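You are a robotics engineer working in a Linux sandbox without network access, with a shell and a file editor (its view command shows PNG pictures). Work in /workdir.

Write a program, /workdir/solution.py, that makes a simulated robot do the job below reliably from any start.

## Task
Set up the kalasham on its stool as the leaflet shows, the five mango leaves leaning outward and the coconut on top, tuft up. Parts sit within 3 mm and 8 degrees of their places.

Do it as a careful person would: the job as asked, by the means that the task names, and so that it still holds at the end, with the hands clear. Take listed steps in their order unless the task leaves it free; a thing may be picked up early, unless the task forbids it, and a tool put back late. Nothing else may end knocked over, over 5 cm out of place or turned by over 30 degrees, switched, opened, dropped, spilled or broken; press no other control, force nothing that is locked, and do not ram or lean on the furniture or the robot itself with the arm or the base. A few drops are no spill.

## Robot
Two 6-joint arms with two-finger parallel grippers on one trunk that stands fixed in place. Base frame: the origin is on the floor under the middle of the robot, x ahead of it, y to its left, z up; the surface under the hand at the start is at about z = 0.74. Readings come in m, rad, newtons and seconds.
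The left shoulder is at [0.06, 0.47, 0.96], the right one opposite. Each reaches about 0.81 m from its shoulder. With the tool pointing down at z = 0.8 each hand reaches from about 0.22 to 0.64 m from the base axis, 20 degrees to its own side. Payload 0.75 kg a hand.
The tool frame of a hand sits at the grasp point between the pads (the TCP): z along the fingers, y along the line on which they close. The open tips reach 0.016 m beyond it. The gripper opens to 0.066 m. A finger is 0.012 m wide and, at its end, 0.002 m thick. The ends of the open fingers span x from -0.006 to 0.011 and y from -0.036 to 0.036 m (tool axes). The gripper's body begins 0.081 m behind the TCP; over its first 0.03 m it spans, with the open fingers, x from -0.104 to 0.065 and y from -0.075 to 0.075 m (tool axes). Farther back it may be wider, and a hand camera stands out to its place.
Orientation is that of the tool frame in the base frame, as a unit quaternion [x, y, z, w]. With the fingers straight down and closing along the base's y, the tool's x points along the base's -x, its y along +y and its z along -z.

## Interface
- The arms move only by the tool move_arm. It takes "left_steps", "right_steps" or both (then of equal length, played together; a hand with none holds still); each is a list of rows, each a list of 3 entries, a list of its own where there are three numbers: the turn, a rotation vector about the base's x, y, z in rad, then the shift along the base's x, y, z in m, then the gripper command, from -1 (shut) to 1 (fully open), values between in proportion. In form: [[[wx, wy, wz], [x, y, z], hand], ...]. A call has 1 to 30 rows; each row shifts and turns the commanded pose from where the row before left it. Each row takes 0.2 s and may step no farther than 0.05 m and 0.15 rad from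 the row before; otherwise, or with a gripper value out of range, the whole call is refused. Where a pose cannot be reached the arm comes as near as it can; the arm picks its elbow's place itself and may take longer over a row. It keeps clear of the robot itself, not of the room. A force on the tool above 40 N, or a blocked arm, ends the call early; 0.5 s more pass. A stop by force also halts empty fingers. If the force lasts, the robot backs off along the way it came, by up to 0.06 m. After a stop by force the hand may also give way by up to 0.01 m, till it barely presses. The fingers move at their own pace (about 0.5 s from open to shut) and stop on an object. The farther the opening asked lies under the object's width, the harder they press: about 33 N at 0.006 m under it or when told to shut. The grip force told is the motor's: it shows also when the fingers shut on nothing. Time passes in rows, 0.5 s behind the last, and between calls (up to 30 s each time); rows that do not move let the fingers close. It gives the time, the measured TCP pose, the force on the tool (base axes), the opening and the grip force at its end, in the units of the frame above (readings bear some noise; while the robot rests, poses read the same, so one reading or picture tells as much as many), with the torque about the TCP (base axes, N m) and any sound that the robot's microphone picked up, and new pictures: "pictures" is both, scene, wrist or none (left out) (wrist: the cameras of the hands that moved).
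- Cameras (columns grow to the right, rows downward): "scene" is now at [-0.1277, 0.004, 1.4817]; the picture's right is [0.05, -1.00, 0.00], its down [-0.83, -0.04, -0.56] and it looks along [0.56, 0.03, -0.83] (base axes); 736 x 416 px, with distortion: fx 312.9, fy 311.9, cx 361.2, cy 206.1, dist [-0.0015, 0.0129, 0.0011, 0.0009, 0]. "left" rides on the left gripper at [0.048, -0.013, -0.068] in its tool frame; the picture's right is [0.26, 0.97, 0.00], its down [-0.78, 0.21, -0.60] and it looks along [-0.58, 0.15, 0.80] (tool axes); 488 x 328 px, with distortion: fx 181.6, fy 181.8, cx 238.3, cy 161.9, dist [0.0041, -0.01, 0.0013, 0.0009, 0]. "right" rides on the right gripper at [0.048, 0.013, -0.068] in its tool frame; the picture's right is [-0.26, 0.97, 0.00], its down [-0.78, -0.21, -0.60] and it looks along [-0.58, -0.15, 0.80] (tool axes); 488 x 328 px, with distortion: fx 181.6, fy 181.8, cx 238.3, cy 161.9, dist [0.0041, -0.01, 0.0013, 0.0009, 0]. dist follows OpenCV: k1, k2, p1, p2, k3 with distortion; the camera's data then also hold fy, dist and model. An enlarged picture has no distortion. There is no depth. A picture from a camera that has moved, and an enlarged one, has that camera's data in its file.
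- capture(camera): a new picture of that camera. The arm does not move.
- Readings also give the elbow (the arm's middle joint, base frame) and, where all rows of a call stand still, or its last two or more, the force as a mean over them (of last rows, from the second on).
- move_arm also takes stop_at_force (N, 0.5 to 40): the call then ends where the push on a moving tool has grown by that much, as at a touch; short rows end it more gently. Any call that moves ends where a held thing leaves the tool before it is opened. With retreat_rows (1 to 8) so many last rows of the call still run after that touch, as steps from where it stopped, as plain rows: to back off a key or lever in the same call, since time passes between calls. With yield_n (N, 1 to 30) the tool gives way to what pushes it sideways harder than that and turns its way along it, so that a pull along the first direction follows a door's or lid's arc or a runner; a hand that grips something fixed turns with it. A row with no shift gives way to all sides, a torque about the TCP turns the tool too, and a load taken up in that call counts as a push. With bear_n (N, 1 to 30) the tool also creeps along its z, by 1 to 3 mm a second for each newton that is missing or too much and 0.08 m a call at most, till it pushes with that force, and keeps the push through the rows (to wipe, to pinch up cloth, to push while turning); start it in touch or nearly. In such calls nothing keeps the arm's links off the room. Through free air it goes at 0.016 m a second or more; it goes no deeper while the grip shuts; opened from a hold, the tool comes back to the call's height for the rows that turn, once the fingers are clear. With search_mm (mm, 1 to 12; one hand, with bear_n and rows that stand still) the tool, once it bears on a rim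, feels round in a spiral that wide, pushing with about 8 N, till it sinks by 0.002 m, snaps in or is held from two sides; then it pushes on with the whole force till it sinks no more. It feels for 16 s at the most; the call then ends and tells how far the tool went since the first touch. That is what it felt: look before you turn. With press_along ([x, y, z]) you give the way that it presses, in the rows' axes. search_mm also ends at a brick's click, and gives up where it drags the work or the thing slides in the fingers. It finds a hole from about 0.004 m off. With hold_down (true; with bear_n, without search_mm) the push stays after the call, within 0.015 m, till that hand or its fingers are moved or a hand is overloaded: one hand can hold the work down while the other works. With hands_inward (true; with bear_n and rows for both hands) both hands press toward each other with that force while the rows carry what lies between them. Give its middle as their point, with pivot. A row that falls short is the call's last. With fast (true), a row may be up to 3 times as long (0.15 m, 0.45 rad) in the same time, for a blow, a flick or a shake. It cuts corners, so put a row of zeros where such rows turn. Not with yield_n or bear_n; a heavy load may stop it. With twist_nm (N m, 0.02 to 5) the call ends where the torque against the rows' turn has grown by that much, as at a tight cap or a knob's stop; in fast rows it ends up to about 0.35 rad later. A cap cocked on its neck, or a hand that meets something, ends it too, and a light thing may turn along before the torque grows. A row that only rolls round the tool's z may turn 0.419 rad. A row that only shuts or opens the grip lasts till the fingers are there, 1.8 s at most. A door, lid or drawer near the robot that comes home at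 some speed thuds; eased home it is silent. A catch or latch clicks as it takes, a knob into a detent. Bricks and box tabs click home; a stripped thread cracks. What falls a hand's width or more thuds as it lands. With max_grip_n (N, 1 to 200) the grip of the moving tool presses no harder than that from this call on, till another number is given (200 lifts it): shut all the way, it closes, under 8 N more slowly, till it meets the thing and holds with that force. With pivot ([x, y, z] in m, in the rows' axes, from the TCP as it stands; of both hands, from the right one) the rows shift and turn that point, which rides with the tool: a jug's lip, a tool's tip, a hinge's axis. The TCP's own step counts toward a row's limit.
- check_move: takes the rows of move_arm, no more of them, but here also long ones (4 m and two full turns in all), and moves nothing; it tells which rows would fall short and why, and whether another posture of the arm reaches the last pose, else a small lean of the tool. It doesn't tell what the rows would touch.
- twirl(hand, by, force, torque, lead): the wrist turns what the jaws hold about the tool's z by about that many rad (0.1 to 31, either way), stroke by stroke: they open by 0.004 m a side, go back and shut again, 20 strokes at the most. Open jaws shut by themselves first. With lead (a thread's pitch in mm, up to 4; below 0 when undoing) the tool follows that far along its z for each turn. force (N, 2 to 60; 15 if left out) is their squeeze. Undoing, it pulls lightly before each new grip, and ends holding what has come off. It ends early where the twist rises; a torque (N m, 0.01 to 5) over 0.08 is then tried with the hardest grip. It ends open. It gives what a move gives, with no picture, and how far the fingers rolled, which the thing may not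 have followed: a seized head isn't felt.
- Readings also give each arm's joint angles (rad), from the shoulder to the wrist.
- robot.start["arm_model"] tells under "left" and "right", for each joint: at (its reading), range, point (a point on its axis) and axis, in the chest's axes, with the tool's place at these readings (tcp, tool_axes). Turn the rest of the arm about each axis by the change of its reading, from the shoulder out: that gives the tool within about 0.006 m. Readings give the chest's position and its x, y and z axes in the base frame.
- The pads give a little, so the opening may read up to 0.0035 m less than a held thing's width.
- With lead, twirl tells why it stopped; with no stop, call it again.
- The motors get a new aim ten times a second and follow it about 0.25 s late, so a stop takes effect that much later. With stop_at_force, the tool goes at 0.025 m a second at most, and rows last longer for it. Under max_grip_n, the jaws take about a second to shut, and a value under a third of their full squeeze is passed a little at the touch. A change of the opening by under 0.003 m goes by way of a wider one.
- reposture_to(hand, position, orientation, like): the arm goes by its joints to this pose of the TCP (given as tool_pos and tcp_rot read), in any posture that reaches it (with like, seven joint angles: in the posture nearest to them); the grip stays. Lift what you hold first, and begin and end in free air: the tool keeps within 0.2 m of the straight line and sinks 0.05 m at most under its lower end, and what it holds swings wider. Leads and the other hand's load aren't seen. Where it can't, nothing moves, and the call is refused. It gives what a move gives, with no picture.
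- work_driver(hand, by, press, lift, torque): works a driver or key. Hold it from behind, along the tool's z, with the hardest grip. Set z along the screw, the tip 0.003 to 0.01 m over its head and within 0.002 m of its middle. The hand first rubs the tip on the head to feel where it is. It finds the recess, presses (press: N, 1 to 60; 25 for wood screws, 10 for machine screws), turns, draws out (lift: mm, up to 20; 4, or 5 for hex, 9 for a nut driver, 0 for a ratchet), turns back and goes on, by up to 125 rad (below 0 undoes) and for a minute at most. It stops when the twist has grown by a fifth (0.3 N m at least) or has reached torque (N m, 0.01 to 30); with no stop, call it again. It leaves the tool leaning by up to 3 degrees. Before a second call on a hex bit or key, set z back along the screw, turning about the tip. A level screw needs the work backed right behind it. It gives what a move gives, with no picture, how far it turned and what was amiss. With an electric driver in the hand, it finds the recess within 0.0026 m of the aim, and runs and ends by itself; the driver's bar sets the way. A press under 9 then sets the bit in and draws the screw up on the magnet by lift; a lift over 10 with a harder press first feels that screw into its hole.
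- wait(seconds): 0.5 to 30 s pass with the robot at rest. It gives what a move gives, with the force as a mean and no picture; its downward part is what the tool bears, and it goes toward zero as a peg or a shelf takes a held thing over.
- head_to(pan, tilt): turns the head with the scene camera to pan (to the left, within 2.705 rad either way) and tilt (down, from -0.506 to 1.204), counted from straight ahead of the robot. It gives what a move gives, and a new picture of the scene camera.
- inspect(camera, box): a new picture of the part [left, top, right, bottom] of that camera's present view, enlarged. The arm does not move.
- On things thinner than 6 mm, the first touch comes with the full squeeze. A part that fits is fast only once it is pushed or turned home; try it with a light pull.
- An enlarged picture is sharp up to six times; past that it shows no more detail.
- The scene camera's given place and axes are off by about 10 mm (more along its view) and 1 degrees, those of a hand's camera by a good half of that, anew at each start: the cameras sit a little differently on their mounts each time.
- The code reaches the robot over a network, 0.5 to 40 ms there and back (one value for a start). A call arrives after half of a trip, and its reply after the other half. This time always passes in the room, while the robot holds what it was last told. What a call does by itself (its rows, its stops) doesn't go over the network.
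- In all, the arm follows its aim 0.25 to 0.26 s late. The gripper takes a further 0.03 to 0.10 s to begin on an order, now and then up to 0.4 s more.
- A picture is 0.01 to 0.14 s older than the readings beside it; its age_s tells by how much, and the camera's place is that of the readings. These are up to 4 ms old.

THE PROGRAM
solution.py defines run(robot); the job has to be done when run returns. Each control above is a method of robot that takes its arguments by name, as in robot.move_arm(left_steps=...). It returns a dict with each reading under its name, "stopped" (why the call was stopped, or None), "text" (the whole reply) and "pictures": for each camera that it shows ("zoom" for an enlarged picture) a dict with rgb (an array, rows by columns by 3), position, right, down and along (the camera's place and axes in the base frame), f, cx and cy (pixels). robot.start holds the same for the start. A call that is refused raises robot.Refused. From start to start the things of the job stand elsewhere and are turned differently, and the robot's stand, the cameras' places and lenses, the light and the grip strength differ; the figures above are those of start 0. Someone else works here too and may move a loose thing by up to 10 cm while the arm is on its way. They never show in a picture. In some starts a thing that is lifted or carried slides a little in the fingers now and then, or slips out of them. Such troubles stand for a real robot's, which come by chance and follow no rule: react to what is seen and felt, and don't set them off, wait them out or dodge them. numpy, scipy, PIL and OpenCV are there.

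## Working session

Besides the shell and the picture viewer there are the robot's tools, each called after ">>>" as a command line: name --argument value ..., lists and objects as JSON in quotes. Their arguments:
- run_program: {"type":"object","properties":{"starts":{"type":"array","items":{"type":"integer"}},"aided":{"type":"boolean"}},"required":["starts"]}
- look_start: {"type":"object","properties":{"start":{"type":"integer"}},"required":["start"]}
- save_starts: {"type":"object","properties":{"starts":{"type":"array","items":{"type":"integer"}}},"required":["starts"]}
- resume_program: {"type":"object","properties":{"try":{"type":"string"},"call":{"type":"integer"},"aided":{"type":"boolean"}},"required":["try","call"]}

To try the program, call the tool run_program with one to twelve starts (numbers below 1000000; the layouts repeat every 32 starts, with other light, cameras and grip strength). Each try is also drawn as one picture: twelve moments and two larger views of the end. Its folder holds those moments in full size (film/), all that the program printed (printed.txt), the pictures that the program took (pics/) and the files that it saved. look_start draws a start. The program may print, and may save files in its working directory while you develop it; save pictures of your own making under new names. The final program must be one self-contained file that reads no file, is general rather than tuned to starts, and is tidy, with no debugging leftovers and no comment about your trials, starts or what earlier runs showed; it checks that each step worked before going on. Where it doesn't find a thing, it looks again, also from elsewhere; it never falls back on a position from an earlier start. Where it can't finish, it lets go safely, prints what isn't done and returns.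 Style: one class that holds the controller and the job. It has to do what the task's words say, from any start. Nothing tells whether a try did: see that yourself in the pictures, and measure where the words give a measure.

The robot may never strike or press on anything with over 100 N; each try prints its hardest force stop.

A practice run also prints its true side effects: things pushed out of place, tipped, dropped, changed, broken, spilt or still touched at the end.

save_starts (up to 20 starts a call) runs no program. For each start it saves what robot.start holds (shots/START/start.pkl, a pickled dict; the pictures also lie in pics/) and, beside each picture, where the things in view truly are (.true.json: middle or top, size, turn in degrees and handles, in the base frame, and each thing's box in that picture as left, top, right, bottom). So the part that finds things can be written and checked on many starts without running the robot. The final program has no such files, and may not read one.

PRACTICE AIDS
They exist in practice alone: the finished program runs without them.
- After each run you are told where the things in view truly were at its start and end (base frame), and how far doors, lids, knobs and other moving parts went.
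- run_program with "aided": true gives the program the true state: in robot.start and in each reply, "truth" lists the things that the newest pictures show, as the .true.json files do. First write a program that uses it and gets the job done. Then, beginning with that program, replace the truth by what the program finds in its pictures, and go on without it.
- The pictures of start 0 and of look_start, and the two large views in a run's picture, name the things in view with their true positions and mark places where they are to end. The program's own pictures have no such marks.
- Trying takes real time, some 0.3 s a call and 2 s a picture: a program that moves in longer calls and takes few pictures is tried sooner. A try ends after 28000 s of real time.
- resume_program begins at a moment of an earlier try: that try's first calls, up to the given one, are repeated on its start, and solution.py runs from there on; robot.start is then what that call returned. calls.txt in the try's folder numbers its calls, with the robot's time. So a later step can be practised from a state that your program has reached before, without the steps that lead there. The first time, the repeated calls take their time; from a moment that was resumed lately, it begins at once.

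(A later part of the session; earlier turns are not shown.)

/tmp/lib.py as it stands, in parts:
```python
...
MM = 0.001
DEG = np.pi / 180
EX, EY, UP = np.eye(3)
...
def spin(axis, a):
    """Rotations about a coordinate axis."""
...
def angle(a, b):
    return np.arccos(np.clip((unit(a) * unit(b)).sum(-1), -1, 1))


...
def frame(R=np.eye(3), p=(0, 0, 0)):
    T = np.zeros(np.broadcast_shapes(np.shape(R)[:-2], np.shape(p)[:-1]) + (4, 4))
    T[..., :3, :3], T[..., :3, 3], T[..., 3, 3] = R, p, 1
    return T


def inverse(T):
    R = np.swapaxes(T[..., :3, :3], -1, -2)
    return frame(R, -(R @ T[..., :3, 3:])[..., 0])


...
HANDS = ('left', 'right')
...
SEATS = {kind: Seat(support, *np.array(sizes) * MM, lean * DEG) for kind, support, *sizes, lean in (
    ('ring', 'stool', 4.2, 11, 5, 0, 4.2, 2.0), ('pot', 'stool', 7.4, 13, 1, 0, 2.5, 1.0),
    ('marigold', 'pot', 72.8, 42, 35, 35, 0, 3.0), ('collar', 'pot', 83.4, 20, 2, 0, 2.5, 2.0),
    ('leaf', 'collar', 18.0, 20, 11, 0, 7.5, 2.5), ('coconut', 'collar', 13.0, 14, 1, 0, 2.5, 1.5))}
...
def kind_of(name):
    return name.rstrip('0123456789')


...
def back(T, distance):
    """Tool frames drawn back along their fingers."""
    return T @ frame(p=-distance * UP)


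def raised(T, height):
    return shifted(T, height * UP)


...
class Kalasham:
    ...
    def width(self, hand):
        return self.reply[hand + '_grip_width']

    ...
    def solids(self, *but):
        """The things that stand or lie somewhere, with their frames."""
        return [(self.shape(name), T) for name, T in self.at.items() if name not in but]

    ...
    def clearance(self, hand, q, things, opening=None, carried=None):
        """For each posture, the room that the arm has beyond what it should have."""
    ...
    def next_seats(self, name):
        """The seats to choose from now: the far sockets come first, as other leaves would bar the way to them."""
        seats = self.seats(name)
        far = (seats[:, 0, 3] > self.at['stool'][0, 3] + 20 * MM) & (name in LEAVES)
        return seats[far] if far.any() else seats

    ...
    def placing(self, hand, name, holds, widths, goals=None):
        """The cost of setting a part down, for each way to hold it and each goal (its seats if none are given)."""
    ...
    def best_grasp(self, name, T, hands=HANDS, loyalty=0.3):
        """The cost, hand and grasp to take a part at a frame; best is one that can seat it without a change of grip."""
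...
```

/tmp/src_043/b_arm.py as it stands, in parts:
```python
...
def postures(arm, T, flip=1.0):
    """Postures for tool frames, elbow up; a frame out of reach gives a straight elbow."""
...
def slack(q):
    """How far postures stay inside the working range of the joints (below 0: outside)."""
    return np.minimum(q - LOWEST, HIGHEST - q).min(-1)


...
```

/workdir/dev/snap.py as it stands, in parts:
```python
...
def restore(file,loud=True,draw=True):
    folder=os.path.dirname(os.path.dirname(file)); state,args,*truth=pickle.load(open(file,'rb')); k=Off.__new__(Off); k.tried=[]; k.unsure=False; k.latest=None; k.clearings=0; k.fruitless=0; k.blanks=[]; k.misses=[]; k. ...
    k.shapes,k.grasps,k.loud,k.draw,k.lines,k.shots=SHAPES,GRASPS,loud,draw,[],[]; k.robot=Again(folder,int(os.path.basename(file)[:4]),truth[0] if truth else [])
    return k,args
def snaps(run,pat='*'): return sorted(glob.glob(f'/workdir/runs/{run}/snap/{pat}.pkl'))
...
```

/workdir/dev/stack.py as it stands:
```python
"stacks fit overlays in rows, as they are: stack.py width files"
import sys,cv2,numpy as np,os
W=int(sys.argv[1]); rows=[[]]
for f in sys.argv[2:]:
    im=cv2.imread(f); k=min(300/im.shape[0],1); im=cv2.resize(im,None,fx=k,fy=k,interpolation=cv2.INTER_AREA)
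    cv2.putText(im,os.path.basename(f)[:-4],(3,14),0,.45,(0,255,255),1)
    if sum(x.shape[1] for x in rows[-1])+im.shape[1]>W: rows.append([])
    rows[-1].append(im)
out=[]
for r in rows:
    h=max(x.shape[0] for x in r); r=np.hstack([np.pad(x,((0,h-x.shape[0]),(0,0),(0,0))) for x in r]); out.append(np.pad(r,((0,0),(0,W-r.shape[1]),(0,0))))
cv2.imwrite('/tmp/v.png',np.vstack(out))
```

```bash
cd /workdir && sed -n 60,175p src/g_grasps.py; cat src/s_nudge.py
```

```text
def symmetries(kind):
    """The turns that leave a part looking the same."""
    count = dict(leaf=1, collar=5).get(kind, 24)
    turns = spin(2, np.arange(count) * 2 * np.pi / count)
    return frame(np.vstack([turns, turns @ spin(0, np.pi)]) if kind in ('ring', 'marigold') else turns)


def pinches(kind, shape):
    """Ways to pinch a part (mm, degrees): point, closing line, approach, turns about the closing line,
    depths of the fingertips, width and cost."""
    leans = (0, 15, -15, 30, -30, 42, -42)
    if kind == 'ring':
        return [((32.5 - abs(lean) / 40, lean * (0.115 + abs(lean) / 420), 5), EX, -UP, (lean,), (7, 4), 5 + abs(lean) / 10,
                 (lean / 45) ** 2) for lean in leans]
    if kind == 'pot':
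        flare = spin(1, 34 * DEG)
        return ([((0, 0, 84 - turn / 7), EY, EX, (turn,), (4,), 61, 1 + abs(turn) / 30) for turn in (-8, 0, 8, 15, 21)]
                + [((29.6, 0, 94.6), flare[:, 0], -flare[:, 2], leans[:5], (5, 3), 3, 0)])
    if kind == 'marigold':
        return [((43.8, 0, 0), spin(1, a * DEG)[:, 0], -spin(1, a * DEG)[:, 2], leans, (5, 3), 16, a / 100)
                for a in (0, 10, 20, 45, 60, 70)]
    if kind == 'collar':
        between = heading(36 * DEG)
        return [((44.5, 0, 28), EX, -UP, leans, (6, 3.5), 9, 0), ((44.5, 0, 28), EY, -UP, leans + (55,), (6, 3.5), 14.4, 4.5),
                ((21.4, 0, 6), EX, UP, leans[:5], (6, 3.5), 3, 1), (45 * between + 17.5 * UP, UP, -between, leans[:3], (6,), 3, 1)]
    if kind == 'coconut':
        return [((0, 0, 119), EY, -UP, range(0, 46, 15), (11, 7), 28, 0), ((0, 0, 117), EY, -UP, range(60, 151, 15), (12, 8), 28, 0)]
    found = [((0, 0, 19), EX, EY, (0, 30, -30, 180, 150, 210), (6, 3.5), 3, 1.5),
             ((0, 0, 19), EY, EX, range(-15, 76, 15), (6, 3.5), 8, 1.5),
             ((0, 0, 7), EX, UP, range(-100, 101, 20), (5,), 3, 1.5), ((0, 0, 7), EY, EX, range(135, 346, 15), (5,), 8, 1.5)]
    for i in (28, 56, 84, 112):
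        point, along = shape['spine'][i] / MM, shape['along'][i]
        found.append((point, np.cross(along, EY), EY, range(-45, 226, 15), (6, 0, -5), 2, i / 200))
        if 40 < i < 90:
            found.append((point, EY, np.cross(EY, along), range(-45, 46, 15), (6, 3), 2 * shape['half'][i] / MM, 1.0))
    return found


def make_grasps(kind, shape):
    """Arrays of grasps: "at" (the tool in the part's frame), "opening", "width", "force" and "cost"."""
    rows = []
    for point, closing, approach, turns, depths, width, cost in pinches(kind, shape):
        for turn, depth, roll in zip(*combinations(turns, depths, (1, -1))):
            R = axes(rot(closing * turn * DEG) @ approach, roll * closing)
            opening = min((width + dict(collar=12, pot=12).get(kind, 16)) * MM, WIDEST)
            rows.append((frame(R, np.array(point) * MM + depth * MM * R[:, 2] - R @ FINGERTIP), opening, width * MM,
                         cost + (depths[0] - depth) / 14))
    grasps = dict(zip(('at', 'opening', 'width', 'cost'), map(np.array, zip(*rows))))
    # Squeezed hard by its narrow sides, a leaf's stem would roll over.
    grasps['force'] = np.where((kind == 'leaf') & (grasps['width'] == 8 * MM), 11, FULL_GRIP)
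    free = [gripper_room(back(grasps['at'], far), grasps['opening'], [(shape, np.eye(4))]) for far in (0, 20 * MM)]
    return subset(grasps, np.min(free, 0) > 2 * MM * (kind == 'leaf'))


def subset(grasps, which):
    return {key: column[which] for key, column in grasps.items()}


def rise(kind, T):
    """How far a part is lifted off its place; a coconut that lies is stood up by its tuft."""
    return LIFT + (60 * MM * (1 - T[2, 2]) if kind == 'coconut' else 0)


def swivelled(at, turns, point=FINGERTIP):
    """Tool frames turned about a point that rides with them."""
    R = Rotation.from_rotvec(turns).as_matrix() @ at[:, :3, :3]
    return frame(R, carry(at, point) - R @ point)


def all_round(kind, grasps, T):
    """The grasps of a turned part at a frame with all their like ones; "holds" is the tool's frame once the part is
    lifted, and "number" is the same for those that hold it alike.

    A coconut that lies is taken across its tuft, and swings round between the fingers till it hangs."""
    turns, lies = symmetries(kind), kind == 'coconut' and T[2, 2] < 0.8
    turn, number = combinations(range(len(turns)), range(len(grasps['at'])))
    at = turns[turn] @ grasps['at'][number]
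    grasps = dict(subset(grasps, number), at=at, holds=at, number=number)
    if not lies:
        return grasps
    up, line = T[2, :3], at[:, :3, 1]
    hang = np.arctan2(np.cross(up, UP) @ line.T, up[2])
    holds = swivelled(at, line * (hang - np.clip(hang, -18 * DEG, 18 * DEG))[:, None], FINGERTIP - 9 * MM * UP)
    return subset(dict(grasps, holds=holds, number=np.arange(len(at)), cost=grasps['cost'] + 2 * np.abs(line @ up)),
                  np.abs(at[:, 2, 2]) < 0.55)


def askew(shape, grasps, T):
    """The grasps of a leaf at a frame, also turned about its rib; "base" is the grasp that each comes from.

    Pinched askew, a leaf rolls till it lies flat between the pads; one taken by its rims may also stay as it is.
    In a slot it jams unless it is pulled close to its stem."""
    slotted = T[2, 2] > 0.97
    skew, base = combinations((0,) if slotted else (0, 13, -13, 26, -26, 39, -39, 52, -52), range(len(grasps['at'])))
    grasps = subset(grasps, base)
    tips, faces, rims = carry(grasps['at'], FINGERTIP), np.abs(grasps['at'][:, 1, 1]) < 0.5, grasps['width'] > 20 * MM
    i, stem = cKDTree(shape['spine']).query(tips)[1], tips[:, 2] < shape['spine'][0, 2] + 2 * MM
    rib, rolls = np.where(stem[:, None], UP, shape['along'][i]), rims & (skew != 0)
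    at = swivelled(grasps['at'], rib * (skew * DEG)[:, None])
    roll = frame(Rotation.from_rotvec(rib * np.sign(skew)[:, None] * 90 * DEG).as_matrix(), shape['spine'][i])
    rolled = roll @ shifted(back(grasps['at'], -4 * MM), -shape['spine'][i])
    caught = (shape['half'][i] + np.sign(grasps['at'][:, 1, 2]) * tips[:, 1]) * np.cos(skew * DEG)
    slips = (faces & ~stem) * np.abs(skew) / 26 * (12 * MM / np.maximum(caught, MM)) ** 2
    cost = (skew / 30) ** 2 + 1.8 * rolls + slips + slotted * np.abs(tips[:, 0]) / (3 * MM)
    return subset(dict(grasps, at=at, holds=np.where(rolls[:, None, None], rolled, grasps['at']), base=base,
                       number=np.where(rolls, np.arange(len(at)) + len(at), base), cost=grasps['cost'] + cost,
                       width=np.where(rolls, 2 * MM, grasps['width']), opening=grasps['opening'] + faces * np.abs(skew) * 0.35 * MM),
                  np.where(faces, stem | (caught > 6 * MM), np.abs(skew) < np.where(stem, 40, 30)))


def crowding(grasps, at, width):
    """What it costs to take each grasp of a part that another gripper holds: infinite if they would touch."""
    gripper = [(make_fingers(width + 12 * MM), at), (make_housing(), at)]
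    free = np.min([gripper_room(back(grasps['at'], far), grasps['opening'], gripper) for far in (0, 20 * MM)], 0)
    return np.where(free > 4 * MM, np.exp(1 - np.abs(free) / (4 * MM)), np.inf)

    # ------------------------------------------------------------ moving what can't be grasped as it lies

    def best_swivel(self, name):
        """The turn about its belly, clear of other things, after which a lying pot or coconut is grasped best."""
        T, things = self.at[name], self.solids(name, 'table', 'board')
        options = [(self.best_grasp(name, T, loyalty=0)[0] - 1, 0)]
        for way in (1, -1):
            for turn in way * np.arange(15, 271, 15) * DEG:
                goal = turned(T, turn * UP, carry(T, BELLY))
                if room(carry(goal, self.shape(name)['sparse']), things).min() < -3 * MM:
                    break
                options.append((self.best_grasp(name, goal, loyalty=0)[0] + abs(turn) / 2, turn))
        cost, turn = min(options)
        return turn if cost < np.inf else 0

    def swivel(self, name, turn):
        """Turns a lying pot or coconut as far as one stroke goes, with both fingertips pressed on top of its belly."""
        belly = carry(self.at[name], BELLY)
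        hand = HANDS[int(belly[1] < 0)]
        ways = bearing(belly - self.arm[hand]['shoulder']) + np.sign(turn) * np.arange(-60, 61, 5) * DEG
        strokes = []
        for lean in np.arange(20, 61, 2.5) * DEG:
            R = axes(heading(ways) * np.sin(lean) - UP * np.cos(lean), heading(ways + np.pi / 2))
            tools = frame(R, belly + ROUND[name] * UP - R @ FINGER[2])
            q = postures(self.arm[hand], raised(tools, -10 * MM))
            runs, count = label((slack(q) > 0.03) & (self.clearance(hand, q, self.solids(name), WIDEST) > 0))
            strokes += [tools[runs == run + 1] for run in range(count)]
        tools = max(strokes, key=len, default=[])
        if len(tools) < 3:
            raise Setback(f'the {name} is out of reach')
        spare = max(len(tools) - 2 - int(abs(turn) / (5 * DEG)), 0)
        tools = tools[spare // 2:len(tools) - spare // 2]
        self.rest(OTHER[hand])
        self.opening[hand] = WIDEST
        self.go(hand, self.reach(hand, raised(tools[0], 30 * MM)), still=2)
        self.settle(hand, raised(tools[0], 12 * MM), tools[0], limit=1.5 * MM)
        self.glide(hand, raised(tools[0], -15 * MM), still=1)
        self.glide(hand, *raised(tools, -15 * MM), pace=0.4)
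        self.glide(hand, raised(tools[-1], 30 * MM), pace=0.25)

    def slides(self, name):
        """The shifts by which a lying leaf can slide toward or within the board's outline."""
        T, board = self.at[name], self.at['board']
        now = np.abs(into(board, self.middle(name))[:2])
        things = self.solids(name, 'table', 'board') if (now < [0.17, 0.4]).all() else self.solids(name, 'table')
        for way in heading(np.arange(12) * 30 * DEG + self.random.uniform(0, 1)):
            shifts = np.outer(np.arange(11) * 10 * MM, way)
            free = room(carry(T, self.shape(name)['sparse']) + shifts[:, None], things).min(1)
            inside = np.abs(into(board, self.middle(name) + shifts)[:, :2]) < np.maximum([0.13, 0.36], now + 10 * MM)
            count = np.cumprod((free > min(free[0] - MM, 3 * MM)) & inside.all(1)).sum()
            yield from shifts[count - 1:1:-3] if count else ()

    def best_push(self, name):
        """The cost of grasping a leaf once it has been pushed as well as can be, the hand for that, and its stroke."""
        T, shape, things, options = self.at[name], self.shape(name), self.solids(name), []
        skin = carry(T, shape['skin'])
        centre = np.r_[skin[:, :2].mean(0), skin[:, 2].min()]
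        R = axes(self.random.normal(0, 0.8, (3000, 3)) * [1, 1, 0] - UP, self.random.standard_normal((3000, 3)))
        high, aside = self.random.uniform(2, 12, len(R)) * MM, self.random.normal(0, 8, len(R)) * MM
        awkward = angle(R[:, :, 2], -UP) + high / (5 * MM) + np.abs(aside) / (8 * MM)
        for shift in self.slides(name):
            way, across = unit(shift), unit(np.cross(UP, shift))
            met = (np.abs((skin - centre) @ across - aside[:, None]) < 5 * MM) & (skin[:, 2] - centre[2] > high[:, None] + 2 * MM)
            behind = np.where(met, (skin - centre) @ way, 1).min(1)
            tips = centre + np.outer(behind, way) + np.outer(aside, across) + np.outer(high, UP)
            strokes = shifted(frame(R, tips - R @ FINGERTIP)[:, None], np.linspace(-18 * MM * way, shift, 5))
            for hand in HANDS:
                first, ends = strokes[:, 0], [strokes[:, 2], strokes[:, 4], raised(strokes[:, 4], 35 * MM)]
                cost = self.ease(hand, [first, raised(first, 15 * MM), raised(first, 35 * MM)], things + [(shape, T)], 0)
                cost += self.ease(hand, ends, things, 0) + np.where(met.any(1), awkward, np.inf)
                if cost.min() < np.inf:
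                    goal = lowered(shape, shifted(T, shift + 10 * MM * UP), -UP, self.ground())
                    options.append((cost.min() / 2 + min(self.foreseen(name, goal), 20), hand, strokes[cost.argmin()]))
        return min(options, key=lambda option: option[0], default=(np.inf, None, None))

    def push_leaf(self, name, hand, stroke):
        """Pushes a leaf along by its edge with the shut fingers."""
        self.rest(OTHER[hand])
        self.grip(hand, 0)
        self.go(hand, self.reach(hand, raised(stroke[0], 35 * MM)), still=2)
        self.settle(hand, raised(stroke[0], 12 * MM), stroke[0], limit=1.5 * MM)
        self.glide(hand, *stroke, pace=0.25)
        self.glide(hand, stroke[-1] + (stroke[-2] - stroke[-1]) / 4, raised(stroke[-1], 35 * MM), pace=0.25)
        self.at[name] = shifted(self.at[name], (stroke[-1] - stroke[1])[:3, 3])
```

```bash
cd /workdir && export OMP_NUM_THREADS=1 OPENBLAS_NUM_THREADS=1 && ls runs/043_start1010/snap | grep advance | tail -12 | tr '\n' ' '; cat > /tmp/q3.py <<'E'
import sys; sys.path.insert(0,'/workdir/dev')
from snap import *
for n in sys.argv[2:]:
    k,args=restore(snaps(sys.argv[1],n+'_advance')[0],loud=False,draw=False)
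    print('==',n,k.held['left'] and 'held',k.at['stool'][:3,3],k.at['stand'][:3,3])
    g=k.grasps['coconut']; lean=np.degrees(angle(g['at'][:,:3,2],-UP)).round()
    for hand in HANDS:
        c=k.placing(hand,'coconut',g['at'],g['width']); 
        print(hand,' '.join('%d:%.1f(%d)'%(l,x.min(),np.isfinite(x).sum()) for l,x in zip(lean,c)))
        if k.held[hand]:
            G=k.held[hand][1]; c=k.placing(hand,'coconut',inverse(G)[None],np.array([k.width(hand)])); print(' now',c.min(),np.degrees(angle(inverse(G)[:3,2],-UP)))
        elif 'coconut' in k.at:
            b=k.best_grasp('coconut',k.at['coconut'],(hand,)); print(' best',b[0],b[2] and np.degrees(angle(b[2]['at'][:3,2],-UP)))
E
python3 /tmp/q3.py 043_start1010 0627 0642 0647 0663 0836 0914
```

```text
0725_advance.pkl 0741_advance.pkl 0757_advance.pkl 0779_advance.pkl 0794_advance.pkl 0800_advance.pkl 0815_advance.pkl 0821_advance.pkl 0836_advance.pkl 0847_advance.pkl 0891_advance.pkl 0897_advance.pkl Traceback (most recent call last):
  File "/tmp/q3.py", line 4, in <module>
    k,args=restore(snaps(sys.argv[1],n+'_advance')[0],loud=False,draw=False)
                   ~~~~~~~~~~~~~~~~~~~~~~~~~~~~~~~^^^
IndexError: list index out of range
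```

```bash
cd /workdir && export OMP_NUM_THREADS=1 OPENBLAS_NUM_THREADS=1 && ls runs/043_start1010/snap | grep advance | tail -20 | head -9 | tr '\n' ' '; python3 /tmp/q3.py 043_start1010 $(ls runs/043_start1010/snap | grep advance | tail -19 | head -5 | cut -c1-4) 0836
```

```text
0581_advance.pkl 0626_advance.pkl 0642_advance.pkl 0648_advance.pkl 0663_advance.pkl 0669_advance.pkl 0686_advance.pkl 0710_advance.pkl 0725_advance.pkl == 0626 None [ 0.565 -0.074  0.779] [0.577 0.258 0.758]
left 0:inf(0) 0:inf(0) 0:inf(0) 0:inf(0) 15:inf(0) 15:inf(0) 15:inf(0) 15:inf(0) 30:inf(0) 30:inf(0) 30:inf(0) 30:inf(0) 45:inf(0) 45:inf(0) 45:inf(0) 45:inf(0) 60:0.6(1) 60:0.7(1) 60:0.4(1) 60:0.5(2) 75:inf(0) 75:inf(0) 75:0.9(1) 75:inf(0) 90:inf(0) 90:inf(0) 90:inf(0) 90:inf(0) 105:inf(0) 105:inf(0) 105:inf(0) 105:inf(0)
 best 1.2208838632633454 59.999999999999986
right 0:inf(0) 0:inf(0) 0:inf(0) 0:inf(0) 15:inf(0) 15:inf(0) 15:inf(0) 15:inf(0) 30:0.4(2) 30:0.6(1) 30:0.4(2) 30:0.6(1) 45:0.0(6) 45:0.0(7) 45:0.0(6) 45:0.0(7) 60:0.1(8) 60:0.1(7) 60:0.0(8) 60:0.1(7) 75:0.1(3) 75:0.6(1) 75:0.1(5) 75:0.3(2) 90:inf(0) 90:inf(0) 90:inf(0) 90:inf(0) 105:inf(0) 105:inf(0) 105:inf(0) 105:inf(0)
 best inf None
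== 0642 held [ 0.565 -0.074  0.779] [0.577 0.258 0.758]
left 0:inf(0) 0:inf(0) 0:inf(0) 0:inf(0) 15:inf(0) 15:inf(0) 15:inf(0) 15:inf(0) 30:inf(0) 30:inf(0) 30:inf(0) 30:inf(0) 45:inf(0) 45:inf(0) 45:inf(0) 45:inf(0) 60:0.6(1) 60:0.7(1) 60:0.4(1) 60:0.5(2) 75:inf(0) 75:inf(0) 75:0.9(1) 75:inf(0) 90:inf(0) 90:inf(0) 90:inf(0) 90:inf(0) 105:inf(0) 105:inf(0) 105:inf(0) 105:inf(0)
 now inf 58.63187215498114
right 0:inf(0) 0:inf(0) 0:inf(0) 0:inf(0) 15:inf(0) 15:inf(0) 15:inf(0) 15:inf(0) 30:0.4(2) 30:0.6(1) 30:0.4(2) 30:0.6(1) 45:0.0(6) 45:0.0(7) 45:0.0(6) 45:0.0(7) 60:0.1(8) 60:0.1(7) 60:0.0(8) 60:0.1(7) 75:0.1(3) 75:0.6(1) 75:0.1(5) 75:0.3(2) 90:inf(0) 90:inf(0) 90:inf(0) 90:inf(0) 105:inf(0) 105:inf(0) 105:inf(0) 105:inf(0)
== 0648 None [ 0.565 -0.074  0.779] [0.577 0.258 0.758]
left 0:inf(0) 0:inf(0) 0:inf(0) 0:inf(0) 15:inf(0) 15:inf(0) 15:inf(0) 15:inf(0) 30:inf(0) 30:inf(0) 30:inf(0) 30:inf(0) 45:inf(0) 45:inf(0) 45:inf(0) 45:inf(0) 60:0.6(1) 60:0.7(1) 60:0.4(1) 60:0.5(2) 75:inf(0) 75:inf(0) 75:0.9(1) 75:inf(0) 90:inf(0) 90:inf(0) 90:inf(0) 90:inf(0) 105:inf(0) 105:inf(0) 105:inf(0) 105:inf(0)
 best 1.0932788049679414 59.99999999999999
right 0:inf(0) 0:inf(0) 0:inf(0) 0:inf(0) 15:inf(0) 15:inf(0) 15:inf(0) 15:inf(0) 30:0.4(2) 30:0.6(1) 30:0.4(2) 30:0.6(1) 45:0.0(6) 45:0.0(7) 45:0.0(6) 45:0.0(7) 60:0.1(8) 60:0.1(7) 60:0.0(8) 60:0.1(7) 75:0.1(3) 75:0.6(1) 75:0.1(5) 75:0.3(2) 90:inf(0) 90:inf(0) 90:inf(0) 90:inf(0) 105:inf(0) 105:inf(0) 105:inf(0) 105:inf(0)
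 best inf None
== 0663 held [ 0.565 -0.074  0.779] [0.577 0.258 0.758]
left 0:inf(0) 0:inf(0) 0:inf(0) 0:inf(0) 15:inf(0) 15:inf(0) 15:inf(0) 15:inf(0) 30:inf(0) 30:inf(0) 30:inf(0) 30:inf(0) 45:inf(0) 45:inf(0) 45:inf(0) 45:inf(0) 60:0.6(1) 60:0.7(1) 60:0.4(1) 60:0.5(2) 75:inf(0) 75:inf(0) 75:0.9(1) 75:inf(0) 90:inf(0) 90:inf(0) 90:inf(0) 90:inf(0) 105:inf(0) 105:inf(0) 105:inf(0) 105:inf(0)
 now inf 58.70651868324946
right 0:inf(0) 0:inf(0) 0:inf(0) 0:inf(0) 15:inf(0) 15:inf(0) 15:inf(0) 15:inf(0) 30:0.4(2) 30:0.6(1) 30:0.4(2) 30:0.6(1) 45:0.0(6) 45:0.0(7) 45:0.0(6) 45:0.0(7) 60:0.1(8) 60:0.1(7) 60:0.0(8) 60:0.1(7) 75:0.1(3) 75:0.6(1) 75:0.1(5) 75:0.3(2) 90:inf(0) 90:inf(0) 90:inf(0) 90:inf(0) 105:inf(0) 105:inf(0) 105:inf(0) 105:inf(0)
== 0669 None [ 0.565 -0.074  0.779] [0.577 0.258 0.758]
left 0:inf(0) 0:inf(0) 0:inf(0) 0:inf(0) 15:inf(0) 15:inf(0) 15:inf(0) 15:inf(0) 30:inf(0) 30:inf(0) 30:inf(0) 30:inf(0) 45:inf(0) 45:inf(0) 45:inf(0) 45:inf(0) 60:0.6(1) 60:0.7(1) 60:0.4(1) 60:0.5(2) 75:inf(0) 75:inf(0) 75:0.9(1) 75:inf(0) 90:inf(0) 90:inf(0) 90:inf(0) 90:inf(0) 105:inf(0) 105:inf(0) 105:inf(0) 105:inf(0)
 best 1.209441726494514 59.99999999999999
right 0:inf(0) 0:inf(0) 0:inf(0) 0:inf(0) 15:inf(0) 15:inf(0) 15:inf(0) 15:inf(0) 30:0.4(2) 30:0.6(1) 30:0.4(2) 30:0.6(1) 45:0.0(6) 45:0.0(7) 45:0.0(6) 45:0.0(7) 60:0.1(8) 60:0.1(7) 60:0.0(8) 60:0.1(7) 75:0.1(3) 75:0.6(1) 75:0.1(5) 75:0.3(2) 90:inf(0) 90:inf(0) 90:inf(0) 90:inf(0) 105:inf(0) 105:inf(0) 105:inf(0) 105:inf(0)
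 best inf None
== 0836 held [ 0.565 -0.074  0.779] [0.577 0.258 0.758]
left 0:inf(0) 0:inf(0) 0:inf(0) 0:inf(0) 15:inf(0) 15:inf(0) 15:inf(0) 15:inf(0) 30:inf(0) 30:inf(0) 30:inf(0) 30:inf(0) 45:inf(0) 45:inf(0) 45:inf(0) 45:inf(0) 60:0.6(1) 60:0.7(1) 60:0.4(1) 60:0.5(2) 75:inf(0) 75:inf(0) 75:0.8(2) 75:inf(0) 90:inf(0) 90:inf(0) 90:inf(0) 90:inf(0) 105:inf(0) 105:inf(0) 105:inf(0) 105:inf(0)
 now inf 59.168663049725815
right 0:inf(0) 0:inf(0) 0:inf(0) 0:inf(0) 15:inf(0) 15:inf(0) 15:inf(0) 15:inf(0) 30:0.4(2) 30:0.6(1) 30:0.4(2) 30:0.5(1) 45:0.0(6) 45:0.0(7) 45:0.0(6) 45:0.0(7) 60:0.0(8) 60:0.1(7) 60:0.0(8) 60:0.1(7) 75:0.1(3) 75:0.6(1) 75:0.1(6) 75:0.2(2) 90:inf(0) 90:inf(0) 90:inf(0) 90:inf(0) 105:inf(0) 105:inf(0) 105:inf(0) 105:inf(0)
```

```bash
cd /workdir && grep -n "RESTS" -A5 src/f_find.py | head -40; grep -n "def make_coconut" -A22 src/c_solids.py; grep -n "stand=" src/c_solids.py; grep -n "^BELLY" src/*.py
```

```text
7:RESTS = dict(ring=[(0, 0, 1), (90, 0, 8)], pot=[(0, 0, 1), (53, 0, 12), (106, 0, 24), (180, 0, 1)], marigold=[(0, 0, 1)],
8-             collar=[(0, 0, 1), (22, 0, 6), (180, 0, 1)], coconut=[(0, 0, 1), (108, 0, 24)],
9-             leaf=[(54.6, roll, 30) for roll in (0, 24, -24, 46, -46, 75, -75, 180)])
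10-BELLY = 45 * MM * UP
11-SLOTS = frame(p=[(0.02, -0.16 - 0.05 * slot, 0.002) for slot in range(5)])
12-
--
109:    for tilt, roll, count in RESTS[kind]:
110-        turns += list(spin(2, np.arange(count) * 2 * np.pi / count) @ spin(0, roll * DEG) @ spin(1, tilt * DEG))
111-    return turns
112-
113-
114-def patches(view, kind, shape, known, board, level):
207:def make_coconut(body=(12.4, 24.4, 35.1, 40.9, 40.8, 35.3, 27.6, 17.6), tuft=(14.6, 14.2, 14.1, 14.9), top=(9.5, 136.0),
208-                 band=(14.9, 103.4)):
209-    side = smooth(np.column_stack([body + tuft, (0, 8, 21, 38, 53, 68, 81, 93, 103, 113, 123, 130)]), 60)
210-    outline = np.vstack([[(0, 0)], side, [top, (0, top[1])]])
211-    return dict(lathe(outline * MM, np.array([band]) * MM, [side * MM]), rough=0.35 * MM)
212-
213-
214-def make_block(half, middle=(0, 0, 0), pitch=6 * MM):
215-    half, middle = np.array(half) * MM, np.array(middle) * MM
216-    lines = []
217-    for axis in range(3):
218-        for signs in ([1, 1], [1, -1], [-1, 1], [-1, -1]):
219-            ends = [middle + half * np.insert(signs, axis, end) for end in (-1, 1)]
220-            lines.append(stroke(ends, int(min(2 * half[axis] / pitch, 60)) + 1))
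221-    lines = joined(lines)
222-    return solid(lambda P: box_distance(P, middle, half), lambda eye: lines, box_skin(middle, half, pitch))
223-
224-
225-def make_stool(side=144.0, slab=19.5, recess=35.6, depth=6.0):
226-    """The origin is in the middle of its top."""
227-    top = make_block((side / 2, side / 2, slab / 2), (0, 0, -slab / 2))
228-    whole = make_block((side / 2, side / 2, 15), (0, 0, -15))
229-    lines = joined([top['edges'](None), circle(recess * MM, 0), circle(recess * MM, -depth * MM)])
320:        stand=make_ring(34.0, 26.0, 9.0), leaflet=dict(make_block((3, 210, 149), (3, 0, 149), 12 * MM), page=True),
src/f_find.py:10:BELLY = 45 * MM * UP
```

```bash
cd /workdir/runs/043_start1010/fits && ls | awk -F_ '$1>=642 && $1<=700' | tr '\n' ' '; cd /workdir; python3 dev/stack.py 1000 runs/043_start1010/fits/{0653,0656,0674,0677,0694}*coconut.jpg
```

```text
0642_load.jpg 0650_stool.jpg 0653_seecoconut.jpg 0656_coconut.jpg 0663_load.jpg 0671_stool.jpg 0674_seecoconut.jpg 0677_coconut.jpg 0679_stool.jpg 0686_collar.jpg 0686_leaf1.jpg 0686_leaf2.jpg 0686_leaf3.jpg 0686_leaf4.jpg 0686_leaf5.jpg 0686_marigold.jpg 0686_pot.jpg 0687_stool.jpg 0690_seecoconut.jpg 0694_coconut.jpg 
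```

View /tmp/v.png

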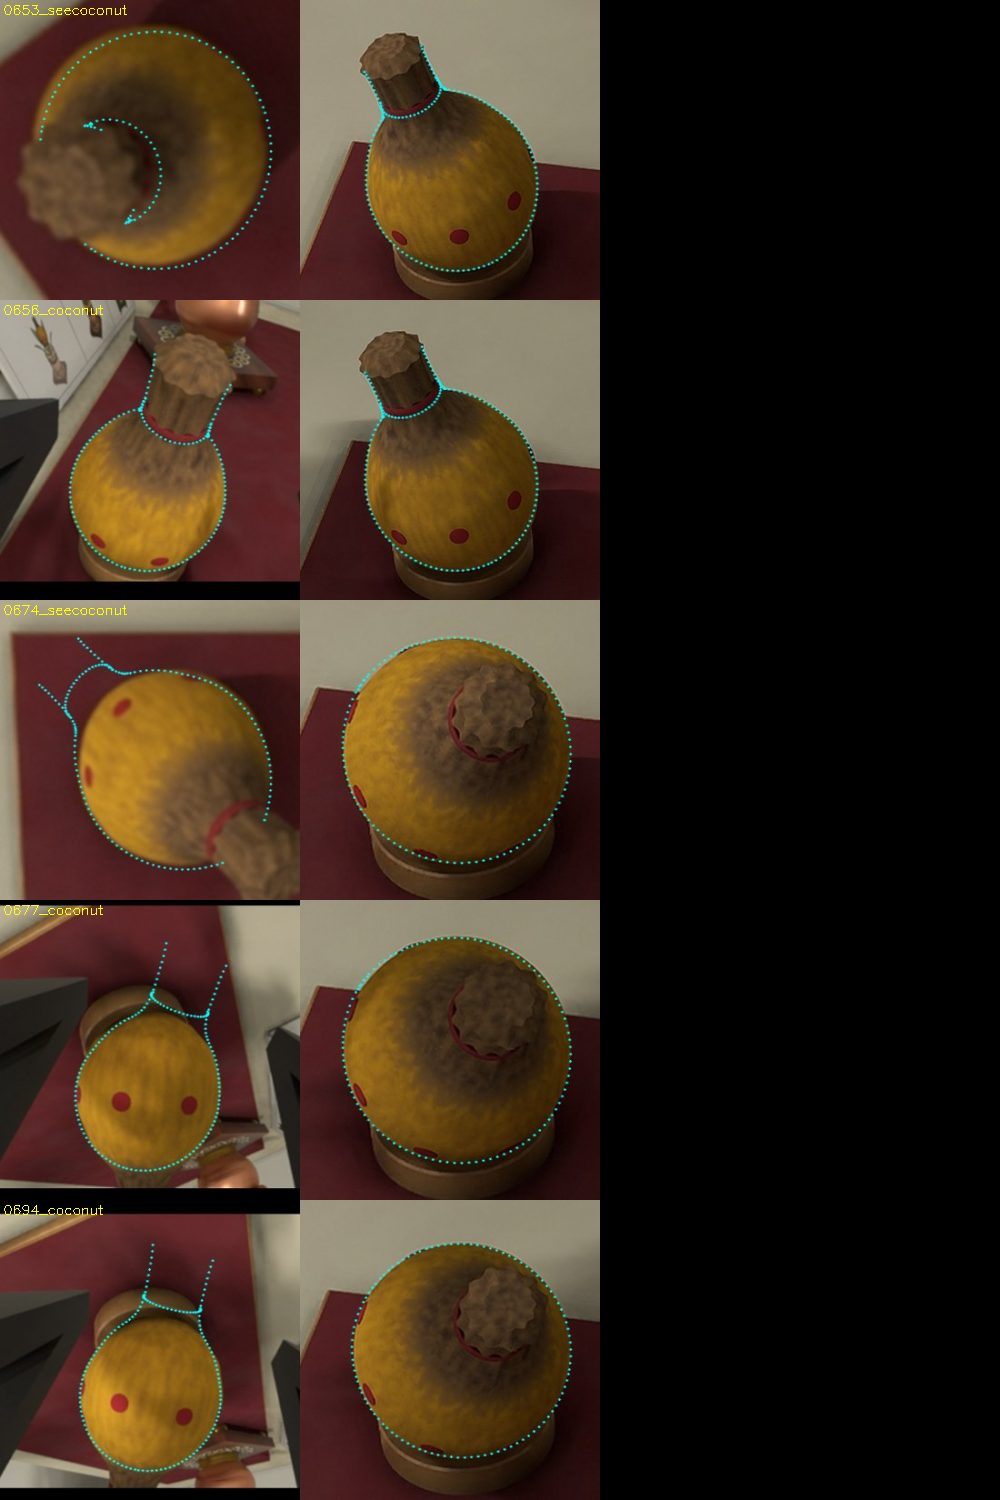

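```bash
cd /workdir && export OMP_NUM_THREADS=1 OPENBLAS_NUM_THREADS=1 && cat > /tmp/q4.py <<'E'
import sys; sys.path.insert(0,'/workdir/dev')
from snap import *
for n in sys.argv[2:]:
    k,args=restore(snaps(sys.argv[1],n+'_advance')[0],loud=False,draw=False)
    hand=[h for h in HANDS if k.held[h]][0]; name,G=k.held[hand]; seat=SEATS[kind_of(name)]
    goals=k.next_seats(name)[0]@frame(spin(2,np.arange(72)*5*DEG)); tools=goals@inverse(G)
    ways=[tools, raised(tools, seat.hover), raised(tools, seat.hover + 30 * MM), back(tools, 20 * MM), back(tools, 45 * MM)]
    q=postures(k.arm[hand],np.stack(ways,1)); sl=slack(q); print(n,hand,np.degrees(angle(inverse(G)[:3,2],-UP)))
    for i in np.flatnonzero(sl.min(1)>-0.15):
        print(i*5,sl[i].round(2),(k.clearance(hand,q[i],k.solids(name),k.width(hand)+.01)*1000).round(1),q[i,2].round(2))
E
python3 /tmp/q4.py 043_start1010 0642 0836;  python3 /tmp/q4.py 043_start1007 0646; python3 /tmp/q4.py 043_start1002 0637; sed -n 1,61p src/b_arm.py | grep -n "LOWEST\|def slack" -A3 | head -40; sed -n 100,215p src/f_find.py
```

```text
0642 left 58.63187215498114
85 [ 0.18  0.15 -0.    0.23  0.27] [14. 14. 14. 14. 14.] [-0.78  0.95  0.42 -0.29  0.76 -2.86]
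90 [-0.02 -0.03 -0.06  0.01  0.04] [14. 14. 14. 14. 14.] [-0.8   0.92  0.48 -0.16  0.71 -3.01]
95 [-0.15 -0.15 -0.15 -0.15 -0.14] [14. 14. 14. 14. 14.] [-0.83  0.91  0.5  -0.01  0.69  3.1 ]
100 [0.07 0.06 0.02 0.1  0.14] [14. 14. 14. 14. 14.] [-0.86  0.92  0.48  0.13  0.71  2.93]
105 [ 0.23  0.18 -0.01  0.31  0.27] [14. 14. 14. 14. 14.] [-0.88  0.95  0.41  0.27  0.77  2.78]
0836 left 59.168663049725815
95 [ 0.22  0.17 -0.03  0.34  0.31] [14. 14. 14. 14. 14.] [-0.76  0.96  0.39 -0.38  0.79 -2.72]
100 [0.18 0.15 0.07 0.22 0.24] [14. 14. 14. 14. 14.] [-0.79  0.91  0.49 -0.26  0.71 -2.85]
105 [-0.03 -0.04 -0.07 -0.01  0.01] [14. 14. 14. 14. 14.] [-0.81  0.89  0.53 -0.12  0.68 -3.02]
110 [-0.12 -0.13 -0.14 -0.11 -0.1 ] [14. 14. 14. 14. 14.] [-0.84  0.88  0.53  0.04  0.67  3.09]
115 [0.1  0.08 0.03 0.14 0.18] [14. 14. 14. 14. 14.] [-0.87  0.9   0.5   0.19  0.7   2.92]
120 [0.24 0.19 0.01 0.32 0.28] [14. 14. 14. 14. 14.] [-0.9   0.94  0.43  0.31  0.76  2.77]
0646 left 2.2364405832660865
0637 left 36.6462907426327
335 [ 0.28  0.2  -0.1   0.34  0.39] [14. 14. 14. 14. 14.] [-0.79  0.88  0.32 -0.07  1.31  0.2 ]
340 [ 0.3   0.23 -0.03  0.36  0.42] [14. 14. 14. 14. 14.] [-0.81  0.84  0.39 -0.01  1.27  0.1 ]
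345 [ 0.31  0.23 -0.01  0.37  0.42] [14. 14. 14. 14. 14.] [-0.82  0.83  0.41  0.06  1.26 -0.  ]
350 [ 0.3   0.23 -0.03  0.36  0.42] [14. 14. 14. 14. 14.] [-0.84  0.84  0.39  0.12  1.27 -0.11]
355 [ 0.28  0.21 -0.09  0.34  0.4 ] [14. 14. 14. 14. 14.] [-0.86  0.87  0.33  0.19  1.31 -0.21]
8:LOWEST = np.array([-2.0, -1.2, 0.42, -2.95, 0.22, -2.95])
9-HIGHEST = np.array([2.0, 1.245, 2.85, 2.95, 2.1, 2.95])
10-WRIST_TO_TCP = 0.1997
11-FLANGE = np.array([[0, 0, 1.0], [0, 1, 0], [-1, 0, 0]])
--
57:def slack(q):
58-    """How far postures stay inside the working range of the joints (below 0: outside)."""
59:    return np.minimum(q - LOWEST, HIGHEST - q).min(-1)
60-
61-
    drawing = cv2.GaussianBlur(np.abs(light - cv2.GaussianBlur(light, (0, 0), 6)), (0, 0), 4)
    y, z = np.meshgrid(np.linspace(-20, 20, 5), np.r_[35:75:5, 125:165:5])
    cells = np.stack([0 * y, y, z], -1).reshape(-1, 3) * MM + np.arange(-2, 3)[:, None, None] * 0.135 * EY
    filled = np.log(sample(drawing, project(view, carry(T[i], cells))) + 0.005).mean(1)
    return T[i] @ frame(p=(np.convolve(filled, np.ones(3), 'valid').argmax() - 1) * 0.135 * EY)


def rest_turns(kind):
    turns = []
    for tilt, roll, count in RESTS[kind]:
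        turns += list(spin(2, np.arange(count) * 2 * np.pi / count) @ spin(0, roll * DEG) @ spin(1, tilt * DEG))
    return turns


def patches(view, kind, shape, known, board, level):
    """Unexplained patches of a kind's colour at a level, largest first; the colour map; what isn't hidden."""
    size = view['rgb'].shape[:2]
    stays = [thing for thing in known if thing[0] is shape or kind != 'leaf' or 'page' in thing[0]]
    taken = cv2.dilate(cover(view, stays), np.ones((3, 3), np.uint8))
    if kind != 'leaf':
        rim = np.vstack([line[0] for line in rectangle(0.16, 0.39, -4 * MM, (400, 400))])
        rim = carry(board, rim)[into(view['T'], carry(board, rim))[:, 2] > 0.05]
        for uv, depth in zip(project(view, rim), into(view['T'], rim)[:, 2]):
            cv2.circle(taken, np.clip(uv, -999, 9999).astype(int).tolist(), int(3.5 * MM * view['f'] / depth) + 1, 1, -1)
    uv = np.stack(np.meshgrid(np.arange(0, size[1], 4), np.arange(0, size[0], 4)), -1)
    x, y, _ = into(board, on_plane(view, uv, TABLE).reshape(-1, 3)).T
    inside = ((x > -0.222) & (x < 0.6) & (np.abs(y) < 0.66)).reshape(uv.shape[:2]).astype(np.uint8)
    like = likeness(view, kind) * (1 - taken) * cv2.resize(inside, size[::-1], interpolation=cv2.INTER_NEAREST)
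    shown = np.maximum(1 - (taken | cover(view, list(known) + view['blind'])), like).astype(np.float32)
    marks = cv2.morphologyEx((like > 0.4).astype(np.uint8), cv2.MORPH_OPEN, np.ones((2, 2), np.uint8))
    count, labels, boxes, middles = cv2.connectedComponentsWithStats(cv2.dilate(marks, np.ones((11, 11), np.uint8)))
    areas, found = np.bincount(labels[marks > 0], minlength=count), []
    for box, middle, area in zip(boxes[1:], middles[1:], areas[1:]):
        spot = on_plane(view, middle, level + 0.3 * shape['reach'])
        scale = view['f'] / into(view['T'], spot)[2]
        if (np.abs(into(board, spot)[:2]) < [0.45, 0.61]).all() and area > ((7 if kind == 'leaf' else 20) * MM * scale) ** 2:
            found.append(dict(box=box, middle=middle, spot=spot, level=level, scale=scale, area=area / scale ** 2))
    return sorted(found, key=lambda patch: -patch['area']), like, shown


def guesses(view, kind, shape, patch, like, shown):
    """Frames at which a solid on the table would best fill a patch of its colour, with their scores."""
    box, scale, found = patch['box'], patch['scale'], []
    k = min(1 / (1.5 * MM * scale), 1.0)
    half = int((shape['reach'] * 1.15 + 10 * MM) * scale * k)
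    size = (int(box[2] * k) + 2 * half + 1, int(box[3] * k) + 2 * half + 1)
    place = np.column_stack([k * np.eye(2), half - k * box[:2]])
    like, shown = (cv2.warpAffine(image, place, size) for image in (like, shown))
    for R in rest_turns(kind):
        P = (shape.get('blade', shape['skin']) - shape['middle']) @ R.T
        mask = silhouette((project(view, P + patch['spot']) - patch['middle']) * k + half, (2 * half + 1,) * 2,
                          4 * MM * scale * k)
        band = cv2.dilate(mask, np.ones((9, 9), np.uint8)) - mask
        hit, spill, area = (cv2.matchTemplate(image, template.astype(np.float32), cv2.TM_CCORR)
                            for image, template in ((like, mask), (like, band), (shown, mask)))
        score = hit / (0.75 * area + 0.25 * mask.sum() + spill + 30)
        row, column = np.unravel_index(score.argmax(), score.shape)
        height = patch['level'] - ((shape['skin'] - shape['middle']) @ R[2]).min()
        T = frame(R, on_plane(view, box[:2] + np.array([column, row]) / k, height) - R @ shape['middle'])
        stem = 0.75 + 0.25 * shade(view, 'ring', carry(T, shape['stalk'])) if 'stalk' in shape else 1
        found.append((score[row, column] * stem, T))
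    return found


def propped_guesses(views, shape, spot):
    """Frames about a spot in which a leaf, however it lies, would cover most green and least else in all the views."""
    rng, maps = np.random.default_rng(0), []
    P = shape['blade'][::5] - shape['middle']
    normals = np.cross(EY, shape['along'][cKDTree(shape['spine']).query(shape['blade'][::5])[1]])
    stem = np.outer([4, 12, 20], UP) * MM - shape['middle']
    for view in views:
        green = likeness(view, 'leaf')
        others = cover(view, [thing for thing in view['blind'] if thing[0] is shape])
        veil = cover(view, before(view, shape, frame(p=spot - shape['middle']), view['blind']))
        maps.append(cv2.GaussianBlur(green * (1 - others) - (1 - green) * (1 - veil), (0, 0), 1.5))

    def scores(T):
        Q, facets = carry(T, P), normals @ np.swapaxes(T[:, :3, :3], 1, 2)
        total = np.minimum(Q[..., 2].min(1) - TABLE, 0) / (20 * MM)
        for view, image in zip(views, maps):
            sight = (view['T'][:3, 3] - Q) / length(view['T'][:3, 3] - spot)
            areas = np.abs((sight * facets).sum(-1)) / length(sight) ** 3 + 0.1
            total += (sample(image, project(view, Q)) * areas).mean(1)
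            total += 0.1 * sample(likeness(view, 'ring'), project(view, carry(T, stem))).mean(1)
        return total

    sight = unit(views[0]['T'][:3, 3] - spot)
    T = frame(Rotation.from_quat(rng.standard_normal((20000, 4))).as_matrix(),
              spot + rng.normal(0, 12 * MM, (20000, 3)) + rng.uniform(-0.025, 0.045, (20000, 1)) * sight)
    T = T[np.argsort(-scores(T))[:200]]
    for step in np.geomspace(1, 0.1, 24):
        tries = np.repeat(T[:, None], 10, 1)
        turns = Rotation.from_rotvec(rng.normal(0, step * 10 * DEG, (len(T) * 9, 3))).as_matrix()
        tries[:, 1:, :3, :3] = turns.reshape(-1, 9, 3, 3) @ T[:, None, :3, :3]
        tries[:, 1:, :3, 3] += rng.normal(0, step * 5 * MM, (len(T), 9, 3))
        worth = scores(tries.reshape(-1, 4, 4)).reshape(len(T), 10)
        T = tries[np.arange(len(T)), worth.argmax(1)]
    return list(zip(worth.max(1), T @ frame(p=-shape['middle'])))


def other_rests(views, kind, shape, T):
    """The other ways to lie about the same centre as at a frame, each with how well it suits the edges."""
    centre = BELLY if kind in ROUND else shape['middle']
    frames = [frame(R, carry(T, centre) - R @ centre) for R in rest_turns(kind)]
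    results = [fit([(shape, T, doubt(1.5 * MM, 4 * DEG))], views, False)[0][0] for T in frames]
    return [(result['match'], result['T']) for result in results]


def shade(view, kind, P):
    """How well the colour at the points suits a kind of thing, on average."""
    return sample(likeness(view, kind), project(view, P)[None]).mean() if len(P) > 5 else 0.0


def fill(view, kind, shape, T):
    """The share of a solid's visible skin that has its colour; what lies in deep shade counts half."""
    P = carry(T, shape['blade'][::3] if 'blade' in shape else shape['sparse'])
```

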